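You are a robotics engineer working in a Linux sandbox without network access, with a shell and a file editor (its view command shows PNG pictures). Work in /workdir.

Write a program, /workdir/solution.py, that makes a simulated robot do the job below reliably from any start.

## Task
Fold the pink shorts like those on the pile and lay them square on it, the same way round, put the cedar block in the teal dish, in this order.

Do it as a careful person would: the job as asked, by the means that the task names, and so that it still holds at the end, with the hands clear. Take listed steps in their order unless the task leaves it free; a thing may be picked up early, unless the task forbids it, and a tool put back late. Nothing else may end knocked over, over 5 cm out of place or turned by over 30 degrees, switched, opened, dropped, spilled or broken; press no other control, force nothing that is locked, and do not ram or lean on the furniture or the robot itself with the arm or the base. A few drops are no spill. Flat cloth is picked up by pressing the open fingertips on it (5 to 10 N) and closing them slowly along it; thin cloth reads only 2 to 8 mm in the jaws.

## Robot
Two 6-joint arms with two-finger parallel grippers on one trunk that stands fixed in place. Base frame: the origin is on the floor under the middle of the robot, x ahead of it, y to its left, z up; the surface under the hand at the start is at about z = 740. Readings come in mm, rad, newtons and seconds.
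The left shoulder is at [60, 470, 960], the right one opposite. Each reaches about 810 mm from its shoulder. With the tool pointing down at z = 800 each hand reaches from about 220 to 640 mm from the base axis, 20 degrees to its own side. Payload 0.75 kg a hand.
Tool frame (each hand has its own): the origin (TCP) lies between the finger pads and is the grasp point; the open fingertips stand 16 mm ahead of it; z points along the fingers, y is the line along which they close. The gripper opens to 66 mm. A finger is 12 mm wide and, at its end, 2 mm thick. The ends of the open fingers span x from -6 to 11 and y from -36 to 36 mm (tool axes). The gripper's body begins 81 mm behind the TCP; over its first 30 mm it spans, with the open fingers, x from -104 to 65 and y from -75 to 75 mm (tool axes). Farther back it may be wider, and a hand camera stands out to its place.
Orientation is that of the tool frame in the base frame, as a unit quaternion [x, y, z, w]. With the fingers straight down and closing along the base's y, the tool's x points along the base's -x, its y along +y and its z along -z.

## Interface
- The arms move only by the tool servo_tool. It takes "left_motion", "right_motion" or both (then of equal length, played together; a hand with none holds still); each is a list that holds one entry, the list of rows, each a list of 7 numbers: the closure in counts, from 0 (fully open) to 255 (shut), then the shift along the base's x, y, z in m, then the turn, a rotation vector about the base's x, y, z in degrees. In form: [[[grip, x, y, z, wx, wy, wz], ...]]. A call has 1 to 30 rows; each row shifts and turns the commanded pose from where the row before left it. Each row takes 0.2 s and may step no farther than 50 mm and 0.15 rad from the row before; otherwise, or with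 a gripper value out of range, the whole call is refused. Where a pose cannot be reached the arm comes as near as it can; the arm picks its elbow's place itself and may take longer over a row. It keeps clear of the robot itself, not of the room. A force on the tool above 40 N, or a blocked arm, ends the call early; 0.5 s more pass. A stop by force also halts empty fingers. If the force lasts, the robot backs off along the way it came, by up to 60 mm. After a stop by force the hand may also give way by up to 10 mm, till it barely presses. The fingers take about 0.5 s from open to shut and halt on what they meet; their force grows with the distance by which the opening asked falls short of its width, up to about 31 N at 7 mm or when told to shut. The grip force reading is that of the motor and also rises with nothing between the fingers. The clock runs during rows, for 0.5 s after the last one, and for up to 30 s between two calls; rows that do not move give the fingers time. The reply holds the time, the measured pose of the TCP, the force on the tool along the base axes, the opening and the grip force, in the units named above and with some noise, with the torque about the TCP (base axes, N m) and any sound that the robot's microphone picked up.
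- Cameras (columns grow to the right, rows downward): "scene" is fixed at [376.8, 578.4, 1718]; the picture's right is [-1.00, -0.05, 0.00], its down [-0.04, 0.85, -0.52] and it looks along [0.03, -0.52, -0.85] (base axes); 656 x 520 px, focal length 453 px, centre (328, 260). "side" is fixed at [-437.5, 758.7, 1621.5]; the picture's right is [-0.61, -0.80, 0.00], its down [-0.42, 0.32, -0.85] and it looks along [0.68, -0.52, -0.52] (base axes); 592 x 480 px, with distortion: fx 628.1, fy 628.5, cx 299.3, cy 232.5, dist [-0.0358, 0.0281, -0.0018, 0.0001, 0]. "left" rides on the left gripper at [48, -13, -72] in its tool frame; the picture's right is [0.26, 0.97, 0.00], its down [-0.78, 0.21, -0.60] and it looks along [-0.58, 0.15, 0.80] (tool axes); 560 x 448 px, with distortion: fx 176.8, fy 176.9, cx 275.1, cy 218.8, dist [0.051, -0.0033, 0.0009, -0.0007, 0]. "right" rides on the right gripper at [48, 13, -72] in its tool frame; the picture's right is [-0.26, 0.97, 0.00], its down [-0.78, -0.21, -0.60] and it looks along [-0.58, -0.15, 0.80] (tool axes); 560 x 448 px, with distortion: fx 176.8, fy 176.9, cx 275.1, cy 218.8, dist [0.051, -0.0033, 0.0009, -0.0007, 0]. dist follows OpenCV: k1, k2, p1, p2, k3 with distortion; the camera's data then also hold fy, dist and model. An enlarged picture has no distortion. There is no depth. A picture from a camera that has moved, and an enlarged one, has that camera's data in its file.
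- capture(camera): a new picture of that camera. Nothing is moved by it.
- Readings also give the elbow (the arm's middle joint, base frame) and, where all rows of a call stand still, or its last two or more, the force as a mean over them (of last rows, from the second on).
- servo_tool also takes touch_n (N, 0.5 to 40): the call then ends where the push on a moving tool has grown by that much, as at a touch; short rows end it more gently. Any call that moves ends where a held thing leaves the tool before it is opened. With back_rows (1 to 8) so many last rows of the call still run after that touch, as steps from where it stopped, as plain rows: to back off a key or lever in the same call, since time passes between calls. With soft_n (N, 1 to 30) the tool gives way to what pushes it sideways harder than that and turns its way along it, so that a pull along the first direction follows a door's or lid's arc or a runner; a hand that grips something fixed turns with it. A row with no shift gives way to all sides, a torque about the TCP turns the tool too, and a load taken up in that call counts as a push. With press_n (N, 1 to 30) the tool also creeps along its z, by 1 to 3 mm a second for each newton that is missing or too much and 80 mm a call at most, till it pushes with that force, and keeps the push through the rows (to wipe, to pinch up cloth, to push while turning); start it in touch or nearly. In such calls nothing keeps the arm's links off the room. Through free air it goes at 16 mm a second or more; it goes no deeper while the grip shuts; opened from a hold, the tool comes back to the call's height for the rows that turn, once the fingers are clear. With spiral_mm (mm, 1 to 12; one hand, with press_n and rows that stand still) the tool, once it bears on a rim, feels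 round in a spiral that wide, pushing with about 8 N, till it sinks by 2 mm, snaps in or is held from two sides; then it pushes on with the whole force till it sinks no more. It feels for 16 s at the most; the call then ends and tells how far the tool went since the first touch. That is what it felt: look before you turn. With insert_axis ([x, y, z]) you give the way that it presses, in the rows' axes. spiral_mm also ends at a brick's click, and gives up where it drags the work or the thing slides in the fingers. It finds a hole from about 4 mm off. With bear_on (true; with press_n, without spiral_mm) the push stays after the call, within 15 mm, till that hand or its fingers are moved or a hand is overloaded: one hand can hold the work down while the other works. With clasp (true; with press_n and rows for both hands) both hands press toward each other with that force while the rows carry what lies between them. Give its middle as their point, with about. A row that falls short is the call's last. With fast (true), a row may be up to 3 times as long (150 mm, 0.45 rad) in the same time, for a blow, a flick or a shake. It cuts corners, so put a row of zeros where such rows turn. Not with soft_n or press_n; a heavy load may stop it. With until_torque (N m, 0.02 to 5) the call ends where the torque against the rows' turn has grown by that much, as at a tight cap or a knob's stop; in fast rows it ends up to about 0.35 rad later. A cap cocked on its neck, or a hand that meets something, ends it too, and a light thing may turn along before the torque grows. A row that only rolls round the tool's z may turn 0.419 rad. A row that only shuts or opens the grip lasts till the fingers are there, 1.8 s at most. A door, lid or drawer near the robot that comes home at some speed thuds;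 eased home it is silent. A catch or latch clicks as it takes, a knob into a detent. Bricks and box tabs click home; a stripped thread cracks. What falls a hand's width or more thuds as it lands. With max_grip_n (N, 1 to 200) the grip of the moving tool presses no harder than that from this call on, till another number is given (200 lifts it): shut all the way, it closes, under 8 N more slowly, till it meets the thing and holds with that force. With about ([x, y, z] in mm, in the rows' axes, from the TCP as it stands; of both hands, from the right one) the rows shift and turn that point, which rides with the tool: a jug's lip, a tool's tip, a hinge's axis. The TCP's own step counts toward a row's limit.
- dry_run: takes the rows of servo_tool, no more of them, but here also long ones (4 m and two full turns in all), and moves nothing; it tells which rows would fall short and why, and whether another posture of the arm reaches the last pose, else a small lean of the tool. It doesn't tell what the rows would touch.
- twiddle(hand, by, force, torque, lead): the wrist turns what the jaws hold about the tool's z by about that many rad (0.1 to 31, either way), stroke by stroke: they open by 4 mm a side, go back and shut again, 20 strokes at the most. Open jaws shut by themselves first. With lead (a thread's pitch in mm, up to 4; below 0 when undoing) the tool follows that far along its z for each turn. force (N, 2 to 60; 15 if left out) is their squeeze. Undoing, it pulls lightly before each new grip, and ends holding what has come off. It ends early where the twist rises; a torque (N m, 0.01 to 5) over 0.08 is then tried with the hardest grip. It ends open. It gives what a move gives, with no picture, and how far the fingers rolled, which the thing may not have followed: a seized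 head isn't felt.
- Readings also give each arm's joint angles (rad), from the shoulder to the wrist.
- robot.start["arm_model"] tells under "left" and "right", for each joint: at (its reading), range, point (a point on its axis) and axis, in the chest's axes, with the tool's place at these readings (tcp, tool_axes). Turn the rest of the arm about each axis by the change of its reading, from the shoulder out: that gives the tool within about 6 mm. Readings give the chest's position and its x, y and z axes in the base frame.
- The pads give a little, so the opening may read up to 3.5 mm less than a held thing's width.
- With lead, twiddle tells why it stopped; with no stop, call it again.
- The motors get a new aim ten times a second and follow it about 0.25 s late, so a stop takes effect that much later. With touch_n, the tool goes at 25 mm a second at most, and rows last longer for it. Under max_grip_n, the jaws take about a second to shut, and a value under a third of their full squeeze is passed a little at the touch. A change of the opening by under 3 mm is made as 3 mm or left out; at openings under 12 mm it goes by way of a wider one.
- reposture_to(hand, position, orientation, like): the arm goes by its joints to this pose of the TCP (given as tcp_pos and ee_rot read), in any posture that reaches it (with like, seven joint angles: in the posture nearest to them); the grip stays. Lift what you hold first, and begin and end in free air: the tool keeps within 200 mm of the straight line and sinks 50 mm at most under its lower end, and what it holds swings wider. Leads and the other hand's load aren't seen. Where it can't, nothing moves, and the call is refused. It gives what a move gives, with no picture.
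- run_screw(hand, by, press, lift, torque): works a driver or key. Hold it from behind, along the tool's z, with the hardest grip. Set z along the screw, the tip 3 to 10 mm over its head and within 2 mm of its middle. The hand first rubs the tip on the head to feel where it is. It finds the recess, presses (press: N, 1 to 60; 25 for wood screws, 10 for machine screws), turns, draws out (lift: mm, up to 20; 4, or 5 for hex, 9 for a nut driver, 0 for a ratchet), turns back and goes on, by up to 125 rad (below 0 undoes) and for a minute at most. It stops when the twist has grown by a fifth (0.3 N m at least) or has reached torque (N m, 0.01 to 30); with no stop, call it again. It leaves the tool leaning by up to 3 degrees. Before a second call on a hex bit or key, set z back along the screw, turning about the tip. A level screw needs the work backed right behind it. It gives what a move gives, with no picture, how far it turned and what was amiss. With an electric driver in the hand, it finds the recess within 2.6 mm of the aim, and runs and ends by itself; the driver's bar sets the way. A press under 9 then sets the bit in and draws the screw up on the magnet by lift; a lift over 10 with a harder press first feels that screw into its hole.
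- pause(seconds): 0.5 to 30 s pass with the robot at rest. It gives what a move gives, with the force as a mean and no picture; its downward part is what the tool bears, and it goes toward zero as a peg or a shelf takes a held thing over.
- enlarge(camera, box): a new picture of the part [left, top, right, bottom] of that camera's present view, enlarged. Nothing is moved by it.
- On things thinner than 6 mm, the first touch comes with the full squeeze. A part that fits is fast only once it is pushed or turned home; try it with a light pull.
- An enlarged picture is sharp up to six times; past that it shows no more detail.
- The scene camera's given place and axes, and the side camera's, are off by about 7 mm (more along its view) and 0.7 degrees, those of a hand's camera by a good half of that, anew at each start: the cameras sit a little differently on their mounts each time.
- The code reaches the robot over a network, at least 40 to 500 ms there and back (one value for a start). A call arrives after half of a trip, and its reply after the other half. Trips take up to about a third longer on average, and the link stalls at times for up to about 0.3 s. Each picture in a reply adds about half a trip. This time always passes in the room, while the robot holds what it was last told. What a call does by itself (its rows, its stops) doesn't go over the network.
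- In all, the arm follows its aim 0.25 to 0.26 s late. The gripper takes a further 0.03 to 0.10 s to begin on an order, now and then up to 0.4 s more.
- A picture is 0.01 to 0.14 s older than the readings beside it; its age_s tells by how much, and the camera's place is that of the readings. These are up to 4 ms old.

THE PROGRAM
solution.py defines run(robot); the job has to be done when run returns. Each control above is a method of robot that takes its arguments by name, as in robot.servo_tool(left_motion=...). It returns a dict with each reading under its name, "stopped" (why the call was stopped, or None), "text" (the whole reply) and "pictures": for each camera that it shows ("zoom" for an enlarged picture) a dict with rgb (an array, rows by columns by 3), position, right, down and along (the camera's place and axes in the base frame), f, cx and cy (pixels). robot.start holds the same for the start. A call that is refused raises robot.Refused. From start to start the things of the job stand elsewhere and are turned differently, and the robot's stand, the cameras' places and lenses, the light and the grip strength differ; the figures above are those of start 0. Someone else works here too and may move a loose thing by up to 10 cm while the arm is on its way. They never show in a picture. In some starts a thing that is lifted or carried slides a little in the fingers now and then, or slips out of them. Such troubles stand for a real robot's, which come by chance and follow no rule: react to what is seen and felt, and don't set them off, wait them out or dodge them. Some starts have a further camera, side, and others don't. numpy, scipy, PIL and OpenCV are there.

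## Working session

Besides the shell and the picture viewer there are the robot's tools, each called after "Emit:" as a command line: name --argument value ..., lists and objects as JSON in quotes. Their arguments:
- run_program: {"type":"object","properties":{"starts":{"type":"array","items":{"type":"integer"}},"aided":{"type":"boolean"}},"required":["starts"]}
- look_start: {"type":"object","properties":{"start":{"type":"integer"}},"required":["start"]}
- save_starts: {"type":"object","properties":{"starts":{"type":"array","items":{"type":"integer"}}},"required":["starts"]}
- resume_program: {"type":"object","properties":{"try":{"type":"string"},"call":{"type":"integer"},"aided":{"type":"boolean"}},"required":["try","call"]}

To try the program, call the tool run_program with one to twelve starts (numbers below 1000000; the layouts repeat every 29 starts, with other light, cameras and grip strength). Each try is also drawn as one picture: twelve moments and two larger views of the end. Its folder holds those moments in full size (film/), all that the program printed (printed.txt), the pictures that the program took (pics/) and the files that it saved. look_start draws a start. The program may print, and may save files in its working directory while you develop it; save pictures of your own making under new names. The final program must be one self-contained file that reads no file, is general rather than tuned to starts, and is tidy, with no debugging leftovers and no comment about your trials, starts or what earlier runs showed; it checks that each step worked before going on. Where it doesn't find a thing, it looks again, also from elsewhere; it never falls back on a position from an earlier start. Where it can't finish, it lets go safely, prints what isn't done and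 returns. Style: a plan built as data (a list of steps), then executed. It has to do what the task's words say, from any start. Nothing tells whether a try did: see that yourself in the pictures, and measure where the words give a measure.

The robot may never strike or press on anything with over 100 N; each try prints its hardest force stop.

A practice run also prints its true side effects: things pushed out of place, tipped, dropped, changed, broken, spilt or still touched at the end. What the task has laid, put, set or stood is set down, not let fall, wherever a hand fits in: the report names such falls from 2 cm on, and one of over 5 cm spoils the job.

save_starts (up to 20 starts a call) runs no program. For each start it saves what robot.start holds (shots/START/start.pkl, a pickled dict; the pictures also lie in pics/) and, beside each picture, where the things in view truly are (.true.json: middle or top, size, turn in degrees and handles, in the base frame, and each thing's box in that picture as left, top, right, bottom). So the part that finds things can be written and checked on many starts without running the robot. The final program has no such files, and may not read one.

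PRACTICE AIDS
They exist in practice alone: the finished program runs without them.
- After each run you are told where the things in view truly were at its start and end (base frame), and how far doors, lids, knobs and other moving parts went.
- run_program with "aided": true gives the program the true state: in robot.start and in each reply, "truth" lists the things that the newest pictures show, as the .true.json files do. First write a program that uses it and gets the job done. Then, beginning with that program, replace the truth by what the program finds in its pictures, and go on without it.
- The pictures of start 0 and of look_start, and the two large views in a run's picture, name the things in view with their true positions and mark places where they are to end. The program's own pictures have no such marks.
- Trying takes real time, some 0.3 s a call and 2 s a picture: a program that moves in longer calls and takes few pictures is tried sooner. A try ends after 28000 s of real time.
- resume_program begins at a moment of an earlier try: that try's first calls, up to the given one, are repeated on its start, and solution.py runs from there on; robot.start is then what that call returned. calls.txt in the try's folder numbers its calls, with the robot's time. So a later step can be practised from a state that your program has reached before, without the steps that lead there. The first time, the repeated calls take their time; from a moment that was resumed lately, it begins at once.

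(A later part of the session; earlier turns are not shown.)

```bash
cd /workdir; sed -n 300,570p dev/p3.py
```

```text
    def take_across(self):
        """Pinch the cross line with each hand that is still empty, and raise it to feel that both layers are held."""
        arms, line, spots = self.arms, self.line, self.on_cross_line(CLOTH)
        tip = spots[RIGHT][0]
        spots[RIGHT] = (tip, within_reach(RIGHT, tip, attitude(line.yaw + 90), line.u, line.v, ratio=9))
        empty = [arms.opening[hand] > 0 for hand in HANDS]
        if not arms.pinch({hand: spots[hand] for hand in compress(HANDS, empty)}, depth=10, first=PART_STROKE):
            raise Failed("the cross line of the shorts is out of reach")
        self.holds = np.where(empty, line.local([arms.tip(hand) for hand in HANDS])[:, 1] + [-1.5, 1.5], self.holds)
        arms.move(self.on_cross_line(785), step=25)
        note("snap", "test2")
        return arms.holding(HANDS, self.least_hold)

    def loosen(self):
        """Lower the cross line again; a hand that holds too little lets go, to pinch farther in."""
        arms = self.arms
        weak = [not arms.holding([hand], self.least_hold) for hand in HANDS]
        arms.move(self.on_cross_line(CLOTH + 2), step=25)
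        arms.grip(compress(HANDS, weak), OPEN)
        arms.move(arms.lifted(compress(HANDS, weak), 60 * UP))
        self.holds = self.holds + np.multiply(weak, [-14, 14])
        self.least_hold -= 1.2

    def packet_offset(self, sides, near_edge):
        """The shift along u and v and the turn (rad) by which the folded shorts lie off the pile.

        Their near edge is hidden; near_edge tells how far it lies off at the places sides, where the hands hold it.
        """
        pile, scene = self.pile, self.eyes.look(())[:1]

        def edge(frame, u, v, height):
            strip, z = u + np.arange(-15, 16, 5), PILE_TOP + height
            end = pink_extent(scene, frame, strip, np.sign(v) * np.arange(220.0), z)
            return end - v if evidence(scene, frame.at(strip, end + 7 * np.sign(v), z), "pink").mean() < -0.5 else np.nan

        left_height = 4 if pile.local(scene[0].place)[1] > 0 else 24
        rows = [(0, 0.5, -60, 0)] + [(1, 0, -v, off) for v, off in zip(sides, near_edge)]
        rows += [(0, 1, u, edge(pile, u, 152, left_height)) for u in (0, 40, 85)]
        rows += [(0, 1, u, edge(pile, u, v, 6)) for u, v in ((-20, -149), (25, -153))]
        rows += [(1, 0, -v, edge(Frame(pile.x, pile.y, pile.yaw - 90), -v, 131, 18)) for v in (115, 60, 5)]
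        note("n:", f"off {np.nan_to_num(np.array(rows)[1:, 3], nan=99).astype(int)}")
        rows = np.array([row for row in rows if np.isfinite(row[3])])
        return least_squares(lambda guess: rows[:, :3] @ guess - rows[:, 3], np.zeros(3), loss="soft_l1", f_scale=10).x

    def lay_on_pile(self):
        """Lift till both ends hang, draw them over the pile from its far edge, let go, and pat the fold flat."""
        arms, pile = self.arms, self.pile
        sides = self.holds + (PILE_SIZE[1] - self.fold_edge.max()) / 2 + 2
        hang, last = 17 - CROSS - RIDGE, FOLD_BEYOND_HANDS - PILE_SIZE[0] / 2
        pulled, aside = np.array([-12.0, -28.0]), 0.0

        def over(ahead, height, pitch, left_higher=0.0, opening=0.0):
            tips = pile.at(last + ahead - pulled, sides + aside, PILE_TOP + height)
            return {hand: (*point, opening) for hand, point in self.across(pile, tips + np.outer([left_higher, 0], UP), pitch).items()}

        def way_left():
            return pile.local([arms.tip(hand) for hand in HANDS])[:, 0] - last

        arms.move(self.on_cross_line(800), self.on_cross_line(1090 - RIDGE, 25), step=35)
        arms.move(over(201, hang + 55, 45), over(226, hang + 20, 45), step=35)
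        note("snap", "hang2")
        if not arms.holding(HANDS):
            raise Failed("the shorts slipped from the fingers")
        arms.move(over(221, hang - 20, 45), over(113, hang / 2, 36), over(20, 34, 15), over(0, 22, 10), step=30)
        for _ in range(7):
            ahead, left, angle = self.packet_offset(sides, way_left())
            note("n:", f"o {ahead:.0f} {left:.0f} {np.degrees(angle):.1f};")
            lacks = np.clip(np.minimum(ahead - angle * sides, way_left() + 18), 0, 14)
            if lacks.max() < 3:
                break
            pulled = pulled + lacks
            aside = np.clip(aside - 0.6 * (left - 105 * angle), -14, 14)
            arms.move(over(0, 22, 10), step=12)
        note("n:", f"pulled {pulled.round()} left {way_left().round()} aside {aside:.0f};")
        note("snap", "laid2")
        pulled = -way_left()
        arms.move(over(0, 22, 10), over(0, 22, 10, 0, 20))
        back = np.clip((300 - min(arms.tip(hand)[0] for hand in HANDS)) / 3, 0, 16)     # keeps the hands off the trunk
        arms.move(over(-14, 26, 7, 12, OPEN), over(-22, 46, 2, 20, OPEN), over(-40, 70, -2 - back / 2, 20, OPEN), step=10)
        arms.move(over(-52, 52 + back / 2, -6 - back, 14, OPEN), over(-52, 15 + back / 2, -6 - back, 0, OPEN), step=20)
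        arms.move({**arms.lifted([LEFT], [0, 20, 100]), **arms.lifted([RIGHT], 100 * UP)})
        return True

    def see_packet(self):
        """Trace the outline of the folded shorts: it tells how they lie, and from now on where the pile is."""
        pile = self.pile
        self.arms.move({LEFT: HOME[LEFT], RIGHT: (np.array([pile.x - 45, pile.y + 10, 1100.0]), attitude(4, -3), OPEN)})
        note("snap", "end")
        pictures, top = self.eyes.look([RIGHT]), PILE_TOP + 14
        rays = [Frame(pile.x, pile.y, angle) for angle in range(360, 0, -6)]
        corners = pile.local([ray.at(0, pink_extent(pictures, ray, np.arange(-4, 5, 2), np.arange(70.0, 270.0), top)) for ray in rays])
        self.pile_shape = Shape("pink", raised(corners, top - TABLE), top - TABLE - 6, PILE.yaws)
        beyond = np.array([corners.max(0), -corners.min(0)]) - PILE_SIZE / 2
        note("n:", f"beyond {beyond.round().ravel()};")
        if beyond.max() > 15 or beyond.min() < -25:
            print(f"The folded shorts seem to lie up to {np.abs(beyond).max():.0f} mm off the pile's edges.")
        return beyond.min() > -70

    # ---- the block

    def look_for(self, shape, hand, near=None, here=False):
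        """Find a small thing with this hand's camera, from above where it was last seen or else from the hand's side."""
        side = np.sign(SHOULDER[hand][1])
        views = [(470, 400 * side, 1020), (430, 150 * side, 1050), (480, 560 * side, 980)]
        first = [self.arms.aim(hand)[0]] if here else [] if near is None else [(min(near[0] - 60, 520), near[1], 960)]
        for view in first + views:
            self.arms.move({hand: reachable(hand, np.array(view, float), attitude())})
            pose = self.eyes.find(shape, self.eyes.look([hand]))
            if pose is not None:
                return pose
        raise Failed(f"the {shape.colour} thing is not to be seen")

    @staticmethod
    def block_grasp(hand, block, least_lean):
        """The fingertips' spot, yaw and lean for the best grip on the block: across its width, else along its length."""
        turns = np.concatenate([np.arange(-32, 33, 8), 90 + np.arange(-6, 7, 6)])
        turns, leans, short = np.reshape(np.meshgrid(np.append(turns, turns + 180), np.arange(least_lean, 49, 3.0), [0, 12]), (3, -1))
        yaws = (block[2] + turns + 180) % 360 - 180
        tools = np.array([attitude(yaw, lean).as_matrix() for yaw, lean in zip(yaws, leans)])
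        ahead = np.stack([np.cos(np.radians(yaws)), np.sin(np.radians(yaws)), 0 * yaws], -1)
        spots = at_height(block, TABLE + 8) + (leans / 10 - short)[:, None] * ahead
        space = np.minimum(room(hand, spots, tools), room(hand, spots + 60 * UP, tools))
        askew, lengthwise = np.abs((turns + 45) % 90 - 45), np.abs(turns % 180 - 90) < 45
        cost = np.maximum(leans, 2 * leans - 36) + 1.5 * askew + 90 * lengthwise + 3 * short + 3 * np.maximum(0, 8 - space)
        cost[(space < -14) | (np.abs(yaws - heading(block[:2] - SHOULDER[hand][:2])) > 110)] = np.inf
        best = cost.argmin()
        if np.isinf(cost[best]):
            raise Failed("the block is out of reach")
        return spots[best], yaws[best], leans[best]

    @staticmethod
    def pointing(hand, spot, least_lean=0.0):
        """The yaw and lean with which this hand reaches out to a spot on the table."""
        yaw, tip = heading(spot[:2] - SHOULDER[hand][:2]), at_height(spot, TABLE + 30)
        return yaw, next((lean for lean in np.arange(least_lean, 49, 3) if room(hand, tip, attitude(yaw, lean).as_matrix()) > 8), 48)

    def hover(self, hand, shape, pose, tool, height=110):
        """Bring the hand over a small thing and look again; returns where it is now, or None if it has been moved."""
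        tip = at_height(pose, TABLE + height) + 60 * tool.apply(-UP) * [1, 1, 0]
        self.arms.move({hand: (tip, tool)})
        pictures = self.eyes.look([hand])
        seen = self.eyes.find(shape, pictures, near=(*pose[:2], 160))
        if seen is None or np.linalg.norm(seen[:2] - pose[:2]) > 25:
            return None
        self.eyes.correct_hands(pictures)
        return seen

    def take_block(self, hand, block, least_lean):
        """Grip the block; returns the lean of the hand if it holds it, else None."""
        arms = self.arms
        arms.grip([hand], OPEN)
        _, first_yaw, lean = self.block_grasp(hand, block, least_lean)
        block = self.hover(hand, BLOCK, block, attitude(first_yaw, lean))
        if block is None:
            return None
        spot, yaw, lean = self.block_grasp(hand, block, least_lean)
        tool = attitude(yaw, lean)
        if abs(yaw - first_yaw) > 30 and self.hover(hand, BLOCK, block, tool) is None:
            return None
        spot = spot + tool.apply([0, (0, 3, -3)[self.misses % 3], 0])
        above = {hand: (spot + 32 * UP, tool)}
        arms.move({hand: (spot + 80 * UP, tool)}, above)
        lower = arms.settle(above)[hand][0] - (32 + 0.5 * (arms.tip(hand)[2] - above[hand][0][2])) * UP
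        if arms.move({hand: (lower, tool)}, step=12) and TABLE + 15 < arms.tip(hand)[2] < TABLE + 22:
            arms.move(arms.shifted([hand], -min(arms.tip(hand)[2] - spot[2], 14) * UP), step=12)
        if arms.tip(hand)[2] < TABLE + 18:
            if arms.grip([hand], 0.0, max_grip_n=25) and arms.holding([hand], 16):
                self.held_at = arms.tip(hand)[2] - TABLE
                return lean
        self.misses += 1
        arms.grip([hand], OPEN)
        arms.move(arms.shifted([hand], 90 * UP))
        return None

    def set_block(self, hand, spot, tool):
        """Set the block down on the spot, unless it slips out on the way there."""
        arms = self.arms
        above = {hand: (spot + (self.held_at + 35) * UP + 6 * tool.apply(UP) * [1, 1, 0], tool)}
        arrived = arms.holding([hand], 16) and (arms.move(above) or arms.holding([hand], 16) and arms.move(above, step=20))
        if not arms.holding([hand], 16):
            arms.move(arms.lifted([hand], 60 * UP))
            return
        if not arrived:
            raise Failed("the block cannot be brought to its place")
        arms.move({hand: (arms.settle(above)[hand][0] - 37 * UP, tool)}, step=12)
        opening = min(OPEN, max(54, arms.width(hand) + 16))
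        if not arms.grip([hand], opening):
            arms.grip([hand], opening)
        arms.move(arms.shifted([hand], 60 * UP - 40 * tool.apply(UP)))

    def deliver_block(self):
        """The right hand brings the block to the middle of the table, the left one takes it on to the dish."""
        arms, block = self.arms, None
        for _ in range(8):
            hand = RIGHT if block is None or block[1] < -130 else LEFT
            arms.move({other: HOME[other] for other in HANDS if other != hand})
            block = self.look_for(BLOCK, hand, block)
            if np.abs(Frame(*self.dish).local(block)).max() < 38:
                return True
            if hand != (RIGHT if block[1] < -130 else LEFT):
                continue
            lean = self.take_block(hand, block, 15.0 if hand == RIGHT else self.pointing(LEFT, self.dish)[1])
            if lean is None:
                continue
            arms.move(arms.shifted([hand], 50 * UP))
            if hand == RIGHT:
                corner = self.pile.at(PILE_SIZE[0] / 2 + 55, PILE_SIZE[1] / 2 + 55, TABLE + 58)
                if block[1] < corner[1] and arms.holding([hand], 16):
                    tool = attitude(self.pointing(hand, corner)[0], min(lean, 24))
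                    arms.move({hand: (corner, within_reach(hand, corner, tool, turn(25).apply([0, 1, 0]), UP))})
                spot, tool = at_height(RELAY, TABLE), attitude(88, lean)
            else:
                if arms.holding([hand], 16):
                    dish = self.hover(hand, DISH, self.dish, attitude(*self.pointing(hand, self.dish, min(lean, 24))), 60)
                    self.dish = self.look_for(DISH, hand, self.dish) if dish is None else dish
                spot, tool = at_height(self.dish, TABLE + 4), attitude(*self.pointing(hand, self.dish, lean))
            self.set_block(hand, spot, tool)
            block = arms.tip(hand)
        return False

    # ---- ending

    def clear_hands(self):
        """Lower what is still held, let go of it, and take the hands away."""
        arms = self.arms
        full = [hand for hand in HANDS if arms.opening[hand] == 0 and arms.holding([hand])]
        if full:
            arms.move({hand: reachable(hand, at_height(arms.aim(hand)[0], TABLE + 12), arms.aim(hand)[1]) for hand in full}, touch_n=25)
            arms.grip(full, OPEN)
        arms.move({hand: arms.lifted([hand], max(0, 900 - arms.tip(hand)[2]) * UP)[hand] for hand in HANDS})
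        return arms.move(HOME)


def run(robot):
    job = Job(robot)
    note("job", job)
    plan = [    # what is to be done, the step that does it and checks it, and what is done before it is tried again
        ("find the shorts and the dish", job.survey, [job.change_viewpoint]),
        ("slide the shorts within reach of both hands", job.centre_shorts, []),
        ("bring the legs together", job.join_legs, [job.see_flat]),
        ("take the shorts by their middle line", job.take_middle, [job.spread_legs, job.join_legs]),
        ("fold the shorts in half", job.halve, []),
        ("find the halved shorts", job.see_halved, [job.arms.untwist]),
        ("slide the pile within reach of both hands", job.fetch_pile, []),
        ("find the cross line of the shorts", job.see_cross_line, []),
        ("measure the pile", job.measure_pile, []),
        ("take the shorts by their cross line", job.take_across, [job.loosen]),
        ("fold the shorts onto the pile", job.lay_on_pile, []),
        ("check the folded shorts", job.see_packet, []),
        ("slide the pile back to its place", job.return_pile, []),
        ("put the block in the dish", job.deliver_block, []),
    ]
    try:
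        while plan:
            _, step, remedies = plan[0]
            note("step", step.__name__)
            for tries_left in (2, 1, 0):
                if step():
                    break
                if not tries_left:
                    raise Failed("three tries did not do it")
                for remedy in remedies:
                    remedy()
            plan.pop(0)
        note("snap", "final")
    except (Failed, robot.Refused) as trouble:
        print(f"Stopped: {trouble}. Not done: " + "; ".join(name for name, _, _ in plan))
        note("snap", "failed")
    job.clear_hands()
```

```bash
cd /workdir; cat dev/harness.py dev/mk.sh dev/mkx.sh dev/tv.py dev/res.py dev/mv.py dev/lg.sh; cat solution.py; ls dev
```

```text
"""logging only"""
import os,sys,time,pickle,numpy as np,json
START=int(os.getcwd().split('start')[-1].split('_')[0])
LOG=open('log.txt','w'); T0=time.time(); truth={}; ST={}
def log(*a): LOG.write(' '.join(map(str,a))+'\n'); LOG.flush()
def I(a,n=0): return str((np.round(np.array(a,float),n) if n else np.round(np.array(a,float)).astype(int)).tolist()).replace(' ','')
class Wrap:
    def __init__(s,r): s._r=r; s.start=r.start; s.Refused=r.Refused; s.n=0; s.take(r.start)
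    def take(s,r):
        for t in r.get('truth') or []: truth.setdefault(t['name'],{}).update(t)
    def __getattr__(s,k):
        f=getattr(s._r,k)
        def call(**kw):
            r=f(**kw); s.n+=1; s.take(r)
            if k=='servo_tool':
                a=ST['job'].arms; fr=sys._getframe(1)
                while fr.f_code.co_name in('move','grip','<genexpr>'): fr=fr.f_back
                o=[]
                for h in('left','right'):
                    if h+'_motion' in kw:
                        from scipy.spatial.transform import Rotation as R
                        tip=np.array(r[h+'_tcp_pos'])+R.from_quat(r[h+'_ee_rot']).apply([0,0,16])
                        Q=R.from_quat(r[h+'_ee_rot']); o.append(f"{h[0]}{I(tip+a.offset[h])} e{I(tip-a.sent[h][0])} F{I(r[h+'_contact_force'])} w={r[h+'_grip_width']} g={r[h+'_grasp_force']} M{I(r[h+'_torque'],2)} a{I((Q*a.sent[h][1].inv()).as_rotvec(degrees=True),1)} tilt={np.degrees(np.arcsin((a.skew[h]*Q).apply([0,1,0])[2])):.1f}")
                x=' | '.join(l[:200] for l in r['text'].split('\n') if ': [' not in l and not l.startswith(('t:','left_g','right_g','stopped','stops so')))
                log(s.n,f"{fr.f_code.co_name}:{fr.f_lineno} t={r['t']}",*o,('!! '+(r['stopped'] or '')[:80]+x) if r['stopped'] or x else '')
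            return r
        return call
def install(m,robot):
    w=Wrap(robot); names={id(v):k for k,v in vars(m).items() if type(v).__name__=='Shape'}
    def note(kind,*a):
        if kind=='job': ST['job']=a[0]
        elif kind=='find':
            shape,pose,match,share,P=a; e=ST['job'].eyes.errors; n=names.get(id(shape),'PACKET'); t=''
            tn={'PILE':'folded blue shorts','PACKET':'folded blue shorts','BLOCK':'cedar block','DISH':'teal dish'}.get(n)
            if tn and 'centre' in truth.get(tn,{}): t='err'+I([*(pose[:2]-truth[tn]['centre'][:2]),(pose[2]-truth[tn]['yaw']+45)%90-45],1)
            log(' FIND',n,I(pose,1),t,round(float(match),2),round(float(share),2),*[p.camera[0]+I(p.error-e[p.camera],1)+'off'+I(p.error[3:]) for p in P if p.camera in('left','right')])
        elif kind=='snap':
            for c in ('scene',)+(('right',) if a[0] in('end','test','failed','test2','hang2','pressed','shut') else ()): w.capture(camera=c)
            t=truth.get('pink shorts')
            if t:
                log(' SNAP',a[0],w.n,I(t['own_corners']),I(t['neck']),t['top_z'])
                b=truth.get('folded blue shorts')
                if a[0] in('end','hang2','laid2','final') and b:
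                    F=m.Frame(*b['centre'][:2],b['yaw']+90); P=np.array(t['own_corners']+[t['neck']]); q=F.local(P)+[139,-158.5]
                    log(' RESULT',a[0],'HR,HL,WL,WR,S',I(np.c_[q,P[:,2]-772]),t['top_z']-772,'C'+I(F.local(np.array(t['corners']))+[139,-158.5]),'pile',I(b['centre'][:2]),b['yaw']+90)
            pickle.dump((ST['job'].eyes.errors,truth,ST['job'].pile),open('state.pkl','wb')) if 0 else None
            json.dump(dict(errors={k:v.tolist() for k,v in ST['job'].eyes.errors.items()},truth=truth,pile=ST['job'].pile and [ST['job'].pile.x,ST['job'].pile.y,ST['job'].pile.yaw]),open('state.json','w'))
        elif kind=='truth':
            w.capture(camera='scene'); t=truth['pink shorts']; return np.array(t['own_corners']+[t['neck']])
        elif kind=='step':
            log('STEP',a[0],f'W={time.time()-T0:.0f}')
            if a[0]=='centre_shorts':
                j=ST['job']; t=truth.get('pink shorts')
                log(' CAL',I(j.shorts,1),t and I(j.shorts[:2]-t['neck'][:2]),*[k+I(v,1) for k,v in j.eyes.errors.items()],I(list(j.arms.offset.values())))
            if a[0]=='fetch_pile': note('snap','halved')
        else: log(' '+kind,*[I(x,1) if not isinstance(x,str) else x for x in a])
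    m.note=note; m.print=lambda *a:(log('PRINT',*a),print(*a))
    return w
#!/bin/bash
# builds a practice solution.py from the parts; $1 = python text that may set SPOIL / NOSIDE per START
cd /workdir; n=$(date +%s); cat dev/p1.py dev/p2.py dev/p3.py > dev/sol.py; mkdir -p dev/built; cp dev/sol.py dev/built/sol$n.py
cat > solution.py <<G
import sys; sys.path[:0]=['/workdir/dev','/workdir/dev/built']
import harness, sol$n as m
def run(robot):
    START=harness.START; SPOIL=0; NOSIDE=False
    ${1:-pass}
    harness.log('T',SPOIL,NOSIDE)
    w=harness.install(m,robot)
    if NOSIDE: w.start=dict(w.start,pictures={k:v for k,v in w.start['pictures'].items() if k!='side'})
    if SPOIL:
        f=m.Job.middle_spots; n=[0]
        def g(near,far):
            n[0]+=1
            return f(near+[0,SPOIL*(n[0]==2),0],far)
        m.Job.middle_spots=staticmethod(g)
    m.run(w)
G
python3 -c "import sys; sys.path.insert(0,'dev'); import sol"
#!/bin/bash
# practice solution.py with a free body: $1 = python text (indented by 4), has START, m, w, harness
cd /workdir; n=$(date +%s); cat dev/p1.py dev/p2.py dev/p3.py > dev/built/sol$n.py
cat > solution.py <<G
import sys; sys.path[:0]=['/workdir/dev','/workdir/dev/built']
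import harness, numpy as np, sol$n as m
def run(robot):
    START=harness.START
    w=harness.install(m,robot)
    try: body(w,START)
    except m.Failed as e: harness.log('FAILED',e)
def body(w,START):
$1
G
python3 -m py_compile solution.py
import sys,glob,cv2,json,re,numpy as np
sys.path.insert(0,'/workdir/dev')
from geo import *
import sol
def pics(d,tag='test',k=0):
    L=open(d+'/log.txt').read(); st=json.load(open(d+'/state.json'))
    caps=[int(l.split()[0]) for l in open(d+'/calls.txt') if 'capture' in l or 'enlarge' in l]; al=[f for f in sorted(glob.glob(f'{d}/pics/*.png')) if '/000_' not in f]
    n=int(re.findall(rf' SNAP {tag} (\d+)',L)[k]); out=[]
    for stop in (n-2,int(re.findall(r' SNAP pressed (\d+)',L)[k])-2):
        P={}
        for cam in st['errors']:
            f=[f for c,f in zip(caps,al) if f.endswith(cam+'.png') and c<=stop][-1]; p=load(f)
            P[cam]=sol.Picture(cam,p,st['errors'][cam],np.array(p['position'])+100.2*np.array(p['along'])-12.7*np.array(p['down']) if cam in sol.HANDS else None); P[cam].rgb=p['rgb']
        out.append(P)
    return out[::-1],L
if __name__=='__main__':
    rows=[]
    for a in sys.argv[1:]:
        r,s=a.split('/'); (B,A),L=pics(f'/workdir/runs/{r}_start{s}'); row=[]
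        for P in (B['scene'],A['scene'],A['left'],A['right'],A.get('side',A['scene'])):
            U,V=np.meshgrid(np.arange(560,100,-2.5),np.arange(420,-320,-2.5),indexing='ij'); uv=P.pixels(sol.Frame(0,0,0).at(U,V,746)).astype(np.float32)
            im=cv2.remap(P.rgb,uv[...,0],uv[...,1],cv2.INTER_LINEAR); cv2.putText(im,a+' '+P.camera,(4,14),0,.45,(0,255,0),1); row.append(im)
        rows.append(np.hstack(row))
    cv2.imwrite('/workdir/dev/v.png',np.vstack(rows)[...,::-1])
"""res.py RUN: one line per start"""
import sys,glob,re,json,numpy as np
np.set_printoptions(suppress=True,linewidth=220); A=[]
J=lambda a:str(np.round(a).astype(int).tolist()).replace(' ','')
for d in sorted(sum([glob.glob(f'/workdir/runs/{r}_start*') for r in sys.argv[1:]],[]),key=lambda f:int(f.split('start')[1])):
    L=open(d+'/log.txt').read(); s=d.split('start')[1]+': '+' '.join(re.findall(r'retreat (\[[^]]*\])',L))
    for tag in('end','final'):
        m=re.findall(rf'RESULT {tag} \S+ (\S+) (\S+) C(\S+) pile (\S+) (\S+)',L)
        if not m: continue
        R=np.array(json.loads(m[-1][0])); C=np.array(json.loads(m[-1][2])); P=np.vstack([R[:,:2],C]); near=C[np.argsort(C[:,0])[:2]]; near=near[np.argsort(-near[:,1])]
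        out=[P[:,0].max()-278,P[:,1].max(),-P[:,0].min(),-P[:,1].min()-317]
        if tag=='end':
            w=np.array(re.search(r'left \[([^]]*)\] aside',L)[1].split(),float); A.append(np.r_[out,near[:,0],w,R[4,0],R[2:4,0].mean(),R[:2,0].max(),R[4,1],float(m[-1][1])])
            s+=f" out far,left,near,right {J(out)} S{J(R[4,:2])} W{J(R[2:4,0])} H{J(R[np.argmin(R[:2,1])])} near{J(near)} hands{J(w)} top {m[-1][1][:2]} seen "+re.search(r'beyond (\[[^]]*\])',L)[1].replace('. ',',').replace(' ','')+f" pile{m[-1][3]}{m[-1][4]} n{L.count('n: o ')}"; first=out
        elif np.abs(np.subtract(out,first)).max()>3: s+=' final'+J(out)
    s+=' loosen'*L.count('loosen:') [:0] if 0 else ''
    x=[l for l in L.split('\n') if '!!' in l and 'out of reach' not in l]
    print(s,'LOOSEN' if 'loosen:' in L else '',*[re.sub(r' t=.*!!','',l)[:90] for l in x],*re.findall('PRINT Stopped: ([^.]*)',L))
A=np.array(A); print('far left near right | nearL nearR | handL handR | S W H Sv top'); print(A.mean(0).round(1)); print(A.std(0).round(1))
import sys,glob,cv2,json,numpy as np
sys.path.insert(0,'/workdir/dev')
from geo import *
import sol
# usage: mv.py view cols width run tags [starts]   view: scene/side/left/right (raw), top (scene from above), htop (right cam from above), ltop
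view,cols,W,run,tags=sys.argv[1],int(sys.argv[2]),int(sys.argv[3]),sys.argv[4],sys.argv[5].split(','); ims=[]
ds=sorted(glob.glob(f'/workdir/runs/{run}_start*'),key=lambda f:int(f.split('start')[1]))
cam={'top':'scene','half':'scene','pack':'right','spack':'scene','ltop':'left','rtop':'right'}.get(view,view)
for d in ds:
    s=d.split('start')[1]
    if len(sys.argv)>6 and s not in sys.argv[6:]: continue
    L=open(d+'/log.txt').read().split('\n'); st=json.load(open(d+'/state.json')); caps=[int(l.split()[0]) for l in open(d+'/calls.txt') if 'capture' in l or 'enlarge' in l]; al=[f for f in sorted(glob.glob(f'{d}/pics/*.png')) if '/000_' not in f]; fs=[(n,f) for n,f in zip(caps,al) if f.endswith(cam+'.png')]
    for tag in tags:
        n=int(tag) if tag.isdigit() else next((int(l.split()[2]) for l in L[::-1] if l.startswith(f' SNAP {tag} ')),None)
        if n is None: continue
        f=[f for k,f in fs if k<=n][-1]; p=load(f); im=p['rgb']; P=sol.Picture(cam,p,st['errors'][cam],np.array(p['position'])+100.2*np.array(p['along'])-12.7*np.array(p['down']) if cam in sol.HANDS else None)
        def rect(F,u,v,z,s):
            U,V=np.meshgrid(np.arange(*u,-s),np.arange(*v,-s),indexing='ij'); uv=P.pixels(F.at(U,V,z)).astype(np.float32)
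            return cv2.remap(p['rgb'],uv[...,0],uv[...,1],cv2.INTER_CUBIC)
        if view in('top','ltop','rtop'): im=grid(rect(sol.Frame(0,0,0),(800,120),(480,-560),746,1.5),(120,800),(-560,480),1.5)
        elif view=='half': im=grid(rect(sol.Frame(0,0,0),(740,140),(300,-180),748,1),(140,740),(-180,300),1)
        elif view in('pack','spack'):
            t=[l for l in L if l.startswith(f' RESULT {tag} ')][-1].split(); im=rect(sol.Frame(*json.loads(t[-2]),float(t[-1])),(200,-200),(220,-220),783,.8); cv2.rectangle(im,(77,76),(473,424),(0,255,0),1)
        elif cam in('scene','side'):
            uv=project(p,np.array([[x,y,z] for x in(170,720) for y in(-480,330) for z in(740,950)]))
            lo=np.maximum(np.nanmin(uv,0),0).astype(int); hi=np.minimum(np.nanmax(uv,0),im.shape[1::-1]).astype(int); im=im[lo[1]:hi[1],lo[0]:hi[0]]
        H=int(W*(0.8 if view in('scene','side','left','right') else im.shape[0]/im.shape[1])); k=min(W/im.shape[1],H/im.shape[0])
        im=cv2.resize(im,None,fx=k,fy=k,interpolation=cv2.INTER_AREA if k<1 else cv2.INTER_CUBIC); o=np.zeros((H,W,3),np.uint8); o[:im.shape[0],:im.shape[1]]=im[:H,:W]
        cv2.putText(o,f'{s} {tag}',(4,H-6),0,0.55,(0,255,0),2); ims.append(o)
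while len(ims)%cols: ims.append(ims[0]*0)
cv2.imwrite('/workdir/dev/v.png',np.vstack([np.hstack(ims[i:i+cols]) for i in range(0,len(ims),cols)])[...,::-1])
# lg.sh RUN START FROM TO [width]
awk "/STEP $3/,/STEP $4/" /workdir/runs/$1_start$2/log.txt | sed -e 's/ M\[[^]]*\]//g' -e 's/ tilt=[^ ]*//g' -e 's/ g=[0-9.]*//g' -e 's/ t=[0-9.]*//' | cut -c1-${5:-220}
import sys; sys.path[:0]=['/workdir/dev','/workdir/dev/built']
import harness, sol1798317239 as m
def run(robot):
    START=harness.START; SPOIL=0; NOSIDE=False
    NOSIDE=START%2==0
    harness.log('T',SPOIL,NOSIDE)
    w=harness.install(m,robot)
    if NOSIDE: w.start=dict(w.start,pictures={k:v for k,v in w.start['pictures'].items() if k!='side'})
    if SPOIL:
        f=m.Job.middle_spots; n=[0]
        def g(near,far):
            n[0]+=1
            return f(near+[0,SPOIL*(n[0]==2),0],far)
        m.Job.middle_spots=staticmethod(g)
    m.run(w)
__pycache__
built
cal.py
cal28.pkl
cal3.pkl
cal40.pkl
cal7.pkl
calrun.py
e1.py
edge.py
exp008.py
exp012.py
exp013.py
fitj.py
fitv.py
foldgeo.py
geo.py
halve.pkl
halve2.py
halvefit.py
harness.py
hfit.py
hs.py
hv.py
iron.py
le.py
leg.pkl
leg2.py
legtest.py
lg.sh
lib.py
lm.py
m0.png
m1.png
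m2.png
m3.png
mk.sh
mkx.sh
mock.py
mont.py
mv.py
p1.py
p1_026.py
p2.py
p2_021.py
p2_023.py
p2_025.py
p2_026.py
p2_032.py
p2_033.py
p3.py
p3_019.py
p3_021.py
p3_023.py
p3_025.py
p3_026.py
p3_032.py
p3_033.py
pin.py
pin2.py
post.pkl
post.py
ps.py
pv.py
refit.pkl
refit.py
refsum.py
refv.py
res.py
rt.py
s2.sh
s3.sh
slit.py
sol.py
sol026.py
stat.py
sum.py
t1.py
t2.py
t3.py
t4.py
tab.py
tv.py
v.png
v1.png
vis.py
```

```bash
cd /workdir; python3 dev/res.py 037; python3 dev/mv.py spack 4 400 037 laid2
```

```text
58: [107  72] out far,left,near,right [6,30,-6,-20] S[241,21] W[279,284] H[202,-297,0] near[[6,-39],[30,-286]] hands[0,-17] top 44 seen [5,21,5,-22.] pile[347,-190]7.0 n6 final[4,23,-4,-14]  82 pinch:449 stopped in row 1 (left hand): the held thing left the tool; the commanded pos
63: [61 80] out far,left,near,right [-4,-1,-13,3] S[274,-1] W[265,273] H[208,-309,11] near[[13,-16],[23,-280]] hands[-3,-4] top 36 seen [1,0,-3,-4.] pile[358,-219]1.0 n4  175 hover:948 stopped in row 6 (left hand): the held thing left the tool; the commanded po 194 hover:948 stopped in row 5 (left hand): the held thing left the tool; the commanded po
74: [63 82] out far,left,near,right [7,-9,6,9] S[285,-15] W[255,261] H[191,-326,19] near[[36,-9],[-6,-255]] hands[-8,-2] top 36 seen [3,0,6,8.] pile[408,-211]13.0 n5 final[6,-12,9,15]  83 pinch:449 stopped in row 1 (left hand): the held thing left the tool; the commanded pos
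78: [113  70] out far,left,near,right [-10,-2,-4,25] S[265,-19] W[268,263] H[199,-332,-31] near[[48,-3],[4,-284]] hands[7,0] top 31 seen [-7,4,-3,31.] pile[365,-235]7.0 n3 final[-11,-2,-2,16] 
100: [135  68] out far,left,near,right [-13,5,2,8] S[265,-1] W[256,264] H[187,-325,-5] near[[40,5],[-2,-267]] hands[5,2] top 33 seen [-6,7,-5,-7.] pile[361,-219]5.0 n3 
106: [68 46] out far,left,near,right [0,19,-8,-7] S[274,12] W[265,278] H[216,-310,11] near[[48,9],[8,-246]] hands[-2,-2] top 41 seen [-4,32,-6,-12.] pile[405,-214]9.0 n5 final[-2,15,-7,0]  84 pinch:450 stopped in row 2 (right hand): the held thing left the tool; the commanded po 164 hover:948 stopped in row 7 (left hand): the held thing left the tool; the commanded po
108: [122  71] out far,left,near,right [18,-7,-15,-13] S[280,-8] W[296,285] H[194,-304,1] near[[15,-21],[20,-295]] hands[-14,-4] top 32 seen [5,-1,10,-19.] pile[404,-196]2.0 n6 final[14,-9,-16,-14] 
131: [53 63] out far,left,near,right [2,-10,-30,23] S[280,-10] W[280,272] H[208,-332,1] near[[30,-17],[31,-292]] hands[-4,0] top 46 seen [2,-6,-11,25.] pile[410,-244]10.0 n5 
132: [112  75] out far,left,near,right [-3,-9,-9,-8] S[275,-9] W[271,262] H[198,-309,-8] near[[27,-9],[9,-278]] hands[-8,-4] top 32 seen [-5,0,3,-11.] pile[420,-218]10.0 n5 
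136: [79 81] out far,left,near,right [3,-11,-3,17] S[279,-37] W[263,259] H[203,-334,6] near[[51,-11],[3,-275]] hands[1,-2] top 33 seen [2,-2,-2,6.] pile[365,-233]9.0 n4 final[1,-16,-4,22]  85 pinch:449 stopped in row 1 (left hand): the held thing left the tool; the commanded pos
142: [55 78] out far,left,near,right [28,-10,-23,-15] S[304,-46] W[262,277] H[245,-302,-7] near[[51,-10],[23,-258]] hands[-3,-3] top 37 seen [0,1,-2,10.] pile[398,-190]12.0 n5 
145: [59 69] out far,left,near,right [4,4,-9,-11] S[268,0] W[275,282] H[191,-306,1] near[[9,-28],[19,-282]] hands[-2,-3] top 38 seen [3,5,-0,-4.] pile[361,-194]1.0 n4 
far left near right | nearL nearR | handL handR | S W H Sv top
[  3.2  -0.1  -9.3   0.9  31.2  13.5  -2.6  -3.2 274.2 270.6 213.1  -9.4  36.6]
[10.8 12.4  9.6 14.8 16.3 11.9  5.5  4.5 14.2  9.2 15.8 17.9  4.7]
```

View /workdir/dev/v.png

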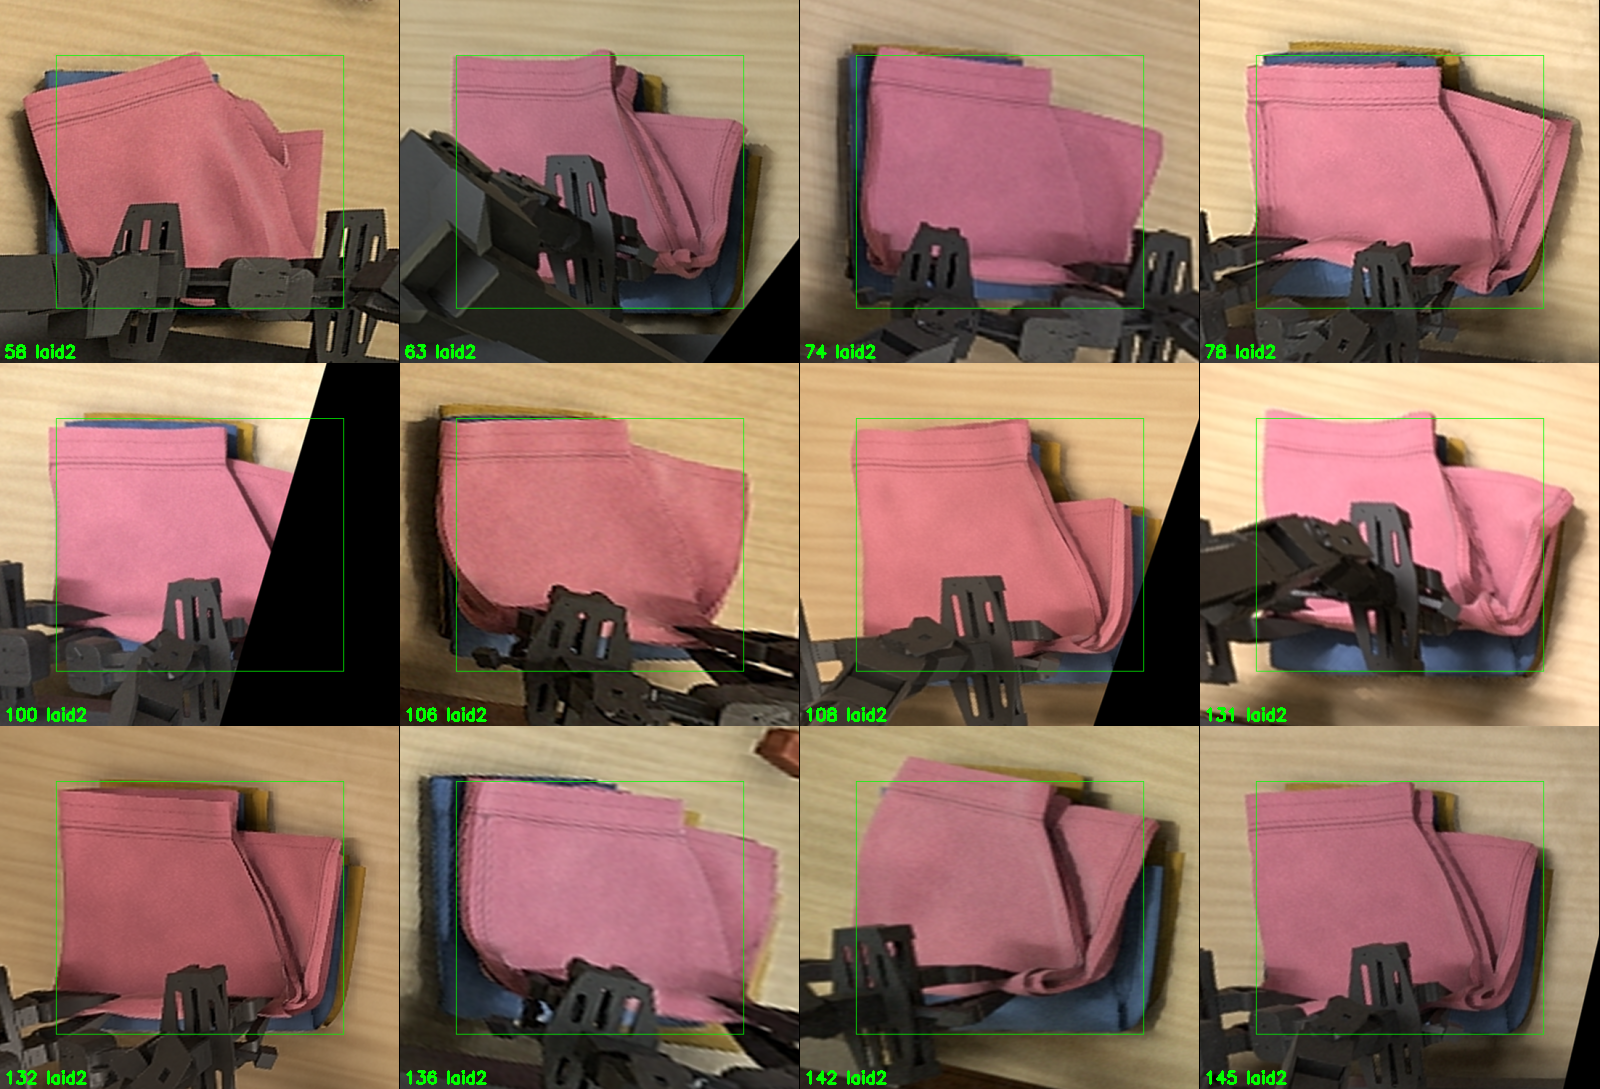

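```bash
cd /workdir; bash dev/lg.sh 037 142 take_across see_packet 260; echo; bash dev/lg.sh 037 58 lay_on_pile see_packet 260
```

```text
STEP take_across W=617
76 press:430 l[400,181,767] e[-2,-1,6] F[2,0,5] w=66.0 a[-0.2,1.1,-0.8] r[383,45,754] e[-1,-4,-3] F[-9,-12,4] w=66.0 a[-0.3,1.1,0.4] 
77 press:434 l[399,182,748] e[-4,-1,10] F[-9,5,14] w=65.7 a[-0.6,1.1,-1.2] r[389,53,750] e[3,3,16] F[-6,-11,18] w=65.8 a[1.3,0.4,0.0] 
78 press:439 l[401,180,748] e[-2,-3,13] F[-8,6,18] w=65.7 a[-0.9,0.8,-1.1] 
 SNAP pressed 80 [[165,-8,725],[180,-3,702],[630,33,741],[640,30,760]] [651,219,745] 773.0
81 pinch:449 l[405,179,748] e[2,-4,13] F[-2,1,13] w=34.6 a[-1.1,0.6,-0.7] r[389,57,750] e[4,6,16] F[-7,-11,15] w=34.9 a[1.9,0.2,-0.2] 
82 pinch:450 l[400,186,768] e[-3,2,-7] F[9,-5,-9] w=37.0 a[0.5,2.3,-0.6] r[382,44,755] e[-3,-7,-19] F[9,13,-8] w=34.2 a[-1.1,2.1,0.6] 
83 pinch:451 l[399,185,768] e[-4,2,-7] F[1,0,1] w=66.0 a[0.3,2.2,-0.8] r[382,44,755] e[-3,-7,-19] F[8,12,-7] w=66.0 a[-1.0,2.0,0.3] 
84 pinch:452 l[402,182,748] e[-1,-2,13] F[-8,6,18] w=65.8 a[-1.1,0.9,-0.8] r[388,53,750] e[2,2,16] F[-8,-11,18] w=66.0 a[1.1,0.4,-0.1] 
85 pinch:453 l[405,179,748] e[2,-4,13] F[-3,2,14] w=8.8 a[-1.0,0.9,-0.1] r[388,57,750] e[3,6,16] F[-5,-8,14] w=9.8 a[1.7,-0.0,0.2] 
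 SNAP shut 87 [[190,-2,757],[185,-2,739],[604,26,742],[606,24,765]] [641,212,749] 783.0
88 take_across:818 l[397,181,779] e[-5,3,-6] F[7,-4,-8] w=7.9 a[0.3,2.2,-0.4] r[382,51,762] e[-3,-8,-23] F[0,3,-7] w=9.2 a[-1.6,2.1,0.3] 
 SNAP test2 90 [[187,-2,756],[182,-2,738],[596,29,742],[599,26,763]] [632,214,749] 813.0
STEP lay_on_pile W=937
91 lay_on_pile:867 l[402,179,1035] e[0,1,-11] F[3,0,-8] w=7.6 a[1.3,3.1,-0.5] r[389,64,1023] e[3,6,-23] F[2,2,-6] w=7.6 a[-1.8,2.4,0.2] 
92 lay_on_pile:868 l[548,-87,1007] e[3,2,-10] F[-13,18,-2] w=7.5 a[1.4,2.1,-0.3] r[581,-204,1010] e[-2,0,-7] F[-10,-6,-2] w=7.6 a[-0.2,2.8,0.3] 
 SNAP hang2 94 [[555,-273,816],[575,-291,810],[611,-227,797],[645,-224,811]] [595,-47,767] 1043.0
 RESULT hang2 HR,HL,WL,WR,S [[255,-270,44],[271,-292,38],[320,-237,25],[354,-241,39],[341,-57,-5]] 271.0 C[[350,-62],[263,-32],[260,-286],[354,-241]] pile [418,-188] 12.0
95 lay_on_pile:872 l[331,-125,799] e[8,5,5] F[4,-3,6] w=7.6 a[0.0,0.0,-0.2] r[365,-244,801] e[3,2,7] F[1,0,3] w=7.8 a[0.6,0.6,-0.1] 
 n: off [ 21  31 -12 -10 -16  99  99  99  25  20]
 n: o 24 -11 -0.5;
97 lay_on_pile:881 l[325,-122,795] e[17,5,1] F[9,-14,2] w=7.9 a[-0.1,0.1,0.3] r[347,-244,793] e[1,-2,-1] F[9,6,-5] w=7.8 a[-0.3,1.8,-0.1] 
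 n: off [ 15  14  -8 -10 -20  99  12  99  23  14]
 n: o 15 -6 -4.1;
99 lay_on_pile:881 l[317,-122,795] e[22,8,1] F[9,-14,2] w=8.1 a[-0.1,-0.1,0.6] r[336,-246,794] e[1,-1,0] F[9,6,-6] w=7.8 a[-0.2,1.8,-0.0] 
 n: off [  7   3  -8 -10  99  99   6  99  16   7]
 n: o 7 -4 -3.0;
101 lay_on_pile:881 l[309,-125,795] e[25,8,1] F[9,-12,2] w=8.1 a[-0.1,-0.1,0.7] r[331,-249,794] e[1,-2,0] F[7,6,-5] w=7.8 a[-0.2,1.8,-0.2] 
 n: off [  0  -2  -8 -10  99  99   3  99  10  -1]
 n: o 0 -5 -2.5;
103 lay_on_pile:881 l[307,-125,795] e[26,8,1] F[10,-13,2] w=8.1 a[-0.0,-0.1,0.9] r[330,-248,794] e[0,-2,0] F[8,5,-5] w=7.8 a[-0.2,1.8,-0.0] 
 n: off [ -3  -2 -10 -10  99  99  99  99   9  -2]
 n: o -1 -9 -2.7;
 n: pulled [30.  2.] left [-3. -3.] aside 5;
 SNAP laid2 105 [[512,-303,757],[531,-308,766],[532,-231,773],[546,-229,794]] [536,-46,769] 832.0
 RESULT laid2 HR,HL,WL,WR,S [[226,-293,-15],[244,-301,-6],[261,-226,1],[275,-227,22],[303,-46,-3]] 60.0 C[[303,-46],[55,-14],[52,-260],[244,-301]] pile [399,-190] 12.0
106 lay_on_pile:885 l[303,-126,793] e[-4,2,-1] F[-6,14,4] w=20.1 a[0.4,1.2,-0.9] r[329,-248,794] e[-1,-2,0] F[6,5,-4] w=19.8 a[-0.1,1.9,0.2] 
107 lay_on_pile:887 l[267,-130,842] e[-1,6,-20] F[4,-9,-7] w=65.8 a[1.5,1.3,-0.1] r[287,-258,838] e[-3,-4,-4] F[1,2,-7] w=65.5 a[-0.6,2.1,0.1] 
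108 lay_on_pile:888 l[255,-139,793] e[-1,-2,6] F[0,-1,7] w=65.7 a[-0.4,0.6,-1.2] r[279,-256,794] e[0,0,7] F[2,0,4] w=65.5 a[0.3,1.0,-0.3] 
109 lay_on_pile:889 l[255,-117,871] e[-1,1,-16] F[6,-15,-4] w=65.8 a[0.9,1.3,-0.8] r[277,-258,883] e[-2,-2,-4] F[1,1,-6] w=65.5 a[-0.5,2.3,0.3] 
STEP see_packet W=1292

STEP lay_on_pile W=794
92 lay_on_pile:867 l[418,173,1031] e[2,-1,-15] F[1,-1,-8] w=8.7 a[1.0,1.6,-0.1] r[390,54,1024] e[1,7,-22] F[2,3,-6] w=8.1 a[-1.9,0.7,1.0] 
93 lay_on_pile:868 l[481,-100,1013] e[5,-1,-4] F[2,-2,4] w=8.4 a[0.8,-0.1,0.1] r[508,-223,1026] e[2,3,9] F[-1,0,4] w=8.1 a[0.4,0.2,1.1] 
 SNAP hang2 95 [[483,-269,838],[460,-149,774],[502,-156,756],[561,-165,779]] [472,-9,797] 1044.0
 RESULT hang2 HR,HL,WL,WR,S [[264,-254,66],[256,-133,2],[297,-145,-16],[354,-161,7],[285,5,25]] 272.0 C[[294,7],[252,-39],[277,-270],[343,-232]] pile [347,-189] 7.0
96 lay_on_pile:872 l[265,-121,799] e[14,3,5] F[2,-2,3] w=7.8 a[0.4,-1.2,0.6] r[286,-243,807] e[4,8,13] F[1,0,4] w=8.1 a[1.3,-0.7,0.4] 
 n: off [25 33 99 99 99 99 99 11 19 99]
 n: o 27 14 6.5;
98 lay_on_pile:881 l[252,-123,797] e[14,3,3] F[4,-3,3] w=7.8 a[0.5,-1.0,0.8] r[270,-250,799] e[2,3,5] F[8,7,-6] w=8.1 a[0.2,0.3,0.3] 
 n: off [12 16 99 99 99 99 17 -1 12 99]
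 n: o 14 14 4.9;
100 lay_on_pile:881 l[245,-125,796] e[15,4,2] F[2,3,4] w=7.8 a[0.5,-1.1,0.9] r[256,-255,800] e[2,3,6] F[7,7,-4] w=8.1 a[0.2,0.2,0.3] 
 n: off [ 5  2 99 99 99 99 16 -6  6 99]
 n: o 4 13 2.5;
102 lay_on_pile:881 l[243,-126,792] e[13,8,-2] F[-2,16,4] w=7.8 a[1.0,-1.0,0.8] r[250,-260,801] e[2,3,7] F[7,7,-4] w=8.1 a[0.3,0.1,0.3] 
 n: off [ 3 -4 99 99 99 99 16 -7  4 14]
 n: o 4 13 2.8;
104 lay_on_pile:881 l[242,-132,792] e[12,7,-2] F[-4,16,3] w=7.8 a[1.1,-0.9,0.6] r[244,-267,802] e[2,2,8] F[7,7,-5] w=8.1 a[0.4,-0.0,0.4] 
 n: off [  1 -11  99  99  36  11  14  99   0  14]
 n: o 6 16 5.4;
106 lay_on_pile:881 l[241,-133,791] e[11,7,-3] F[-4,16,4] w=7.8 a[1.1,-0.9,0.6] r[238,-266,802] e[3,3,8] F[7,8,-4] w=8.1 a[0.3,-0.1,0.4] 
 n: off [  0 -17  99  99  99  10  12 -16  -1  11]
 n: o -3 10 1.6;
 n: pulled [11. 20.] left [  0. -17.] aside -14;
 SNAP laid2 108 [[426,-319,772],[447,-150,784],[485,-171,768],[488,-165,796]] [426,2,765] 825.0
 RESULT laid2 HR,HL,WL,WR,S [[202,-296,0],[243,-131,12],[278,-156,-4],[282,-151,24],[241,22,-7]] 53.0 C[[241,30],[17,-46],[31,-284],[202,-296]] pile [347,-190] 7.0
109 lay_on_pile:885 l[242,-134,792] e[0,4,-2] F[-4,13,3] w=19.9 a[1.1,-0.8,-0.1] r[238,-267,802] e[0,2,8] F[0,2,-5] w=19.9 a[0.3,-0.1,0.5] 
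110 lay_on_pile:887 l[204,-136,838] e[3,6,-24] F[0,-1,-7] w=65.5 a[3.0,-0.3,0.1] r[198,-273,849] e[-1,1,7] F[-1,-2,-5] w=65.8 a[0.2,-0.1,0.2] 
111 lay_on_pile:888 l[194,-144,826] e[4,0,31] F[2,-3,6] w=65.5 a[0.5,-0.9,0.1] r[190,-271,826] e[3,4,31] F[1,0,4] w=65.8 a[1.1,-0.6,-0.4] !! left hand out of reach, approached as far as the arm can: row 4 (row 4: the arm would meet the robot's body; short by 1
112 lay_on_pile:888 l[194,-144,825] e[4,0,30] F[1,-2,6] w=65.5 a[0.5,-0.9,0.2] r[189,-272,826] e[2,3,31] F[0,-1,4] w=65.8 a[0.9,-0.5,-0.5] !! left hand out of reach, approached as far as the arm can: row 1 (row 1: the arm would meet the robot's body; short by 
113 lay_on_pile:889 l[192,-123,900] e[-1,1,-21] F[-1,0,-7] w=65.5 a[2.6,-0.1,0.1] r[185,-273,917] e[-3,1,2] F[0,1,-6] w=65.8 a[0.0,0.5,-0.3] 
STEP see_packet W=1089
```

```bash
cd /workdir; python3 dev/mv.py scene 4 450 037 pressed,shut,test2,hang2 58 142 131
```

```text
(no output)
```

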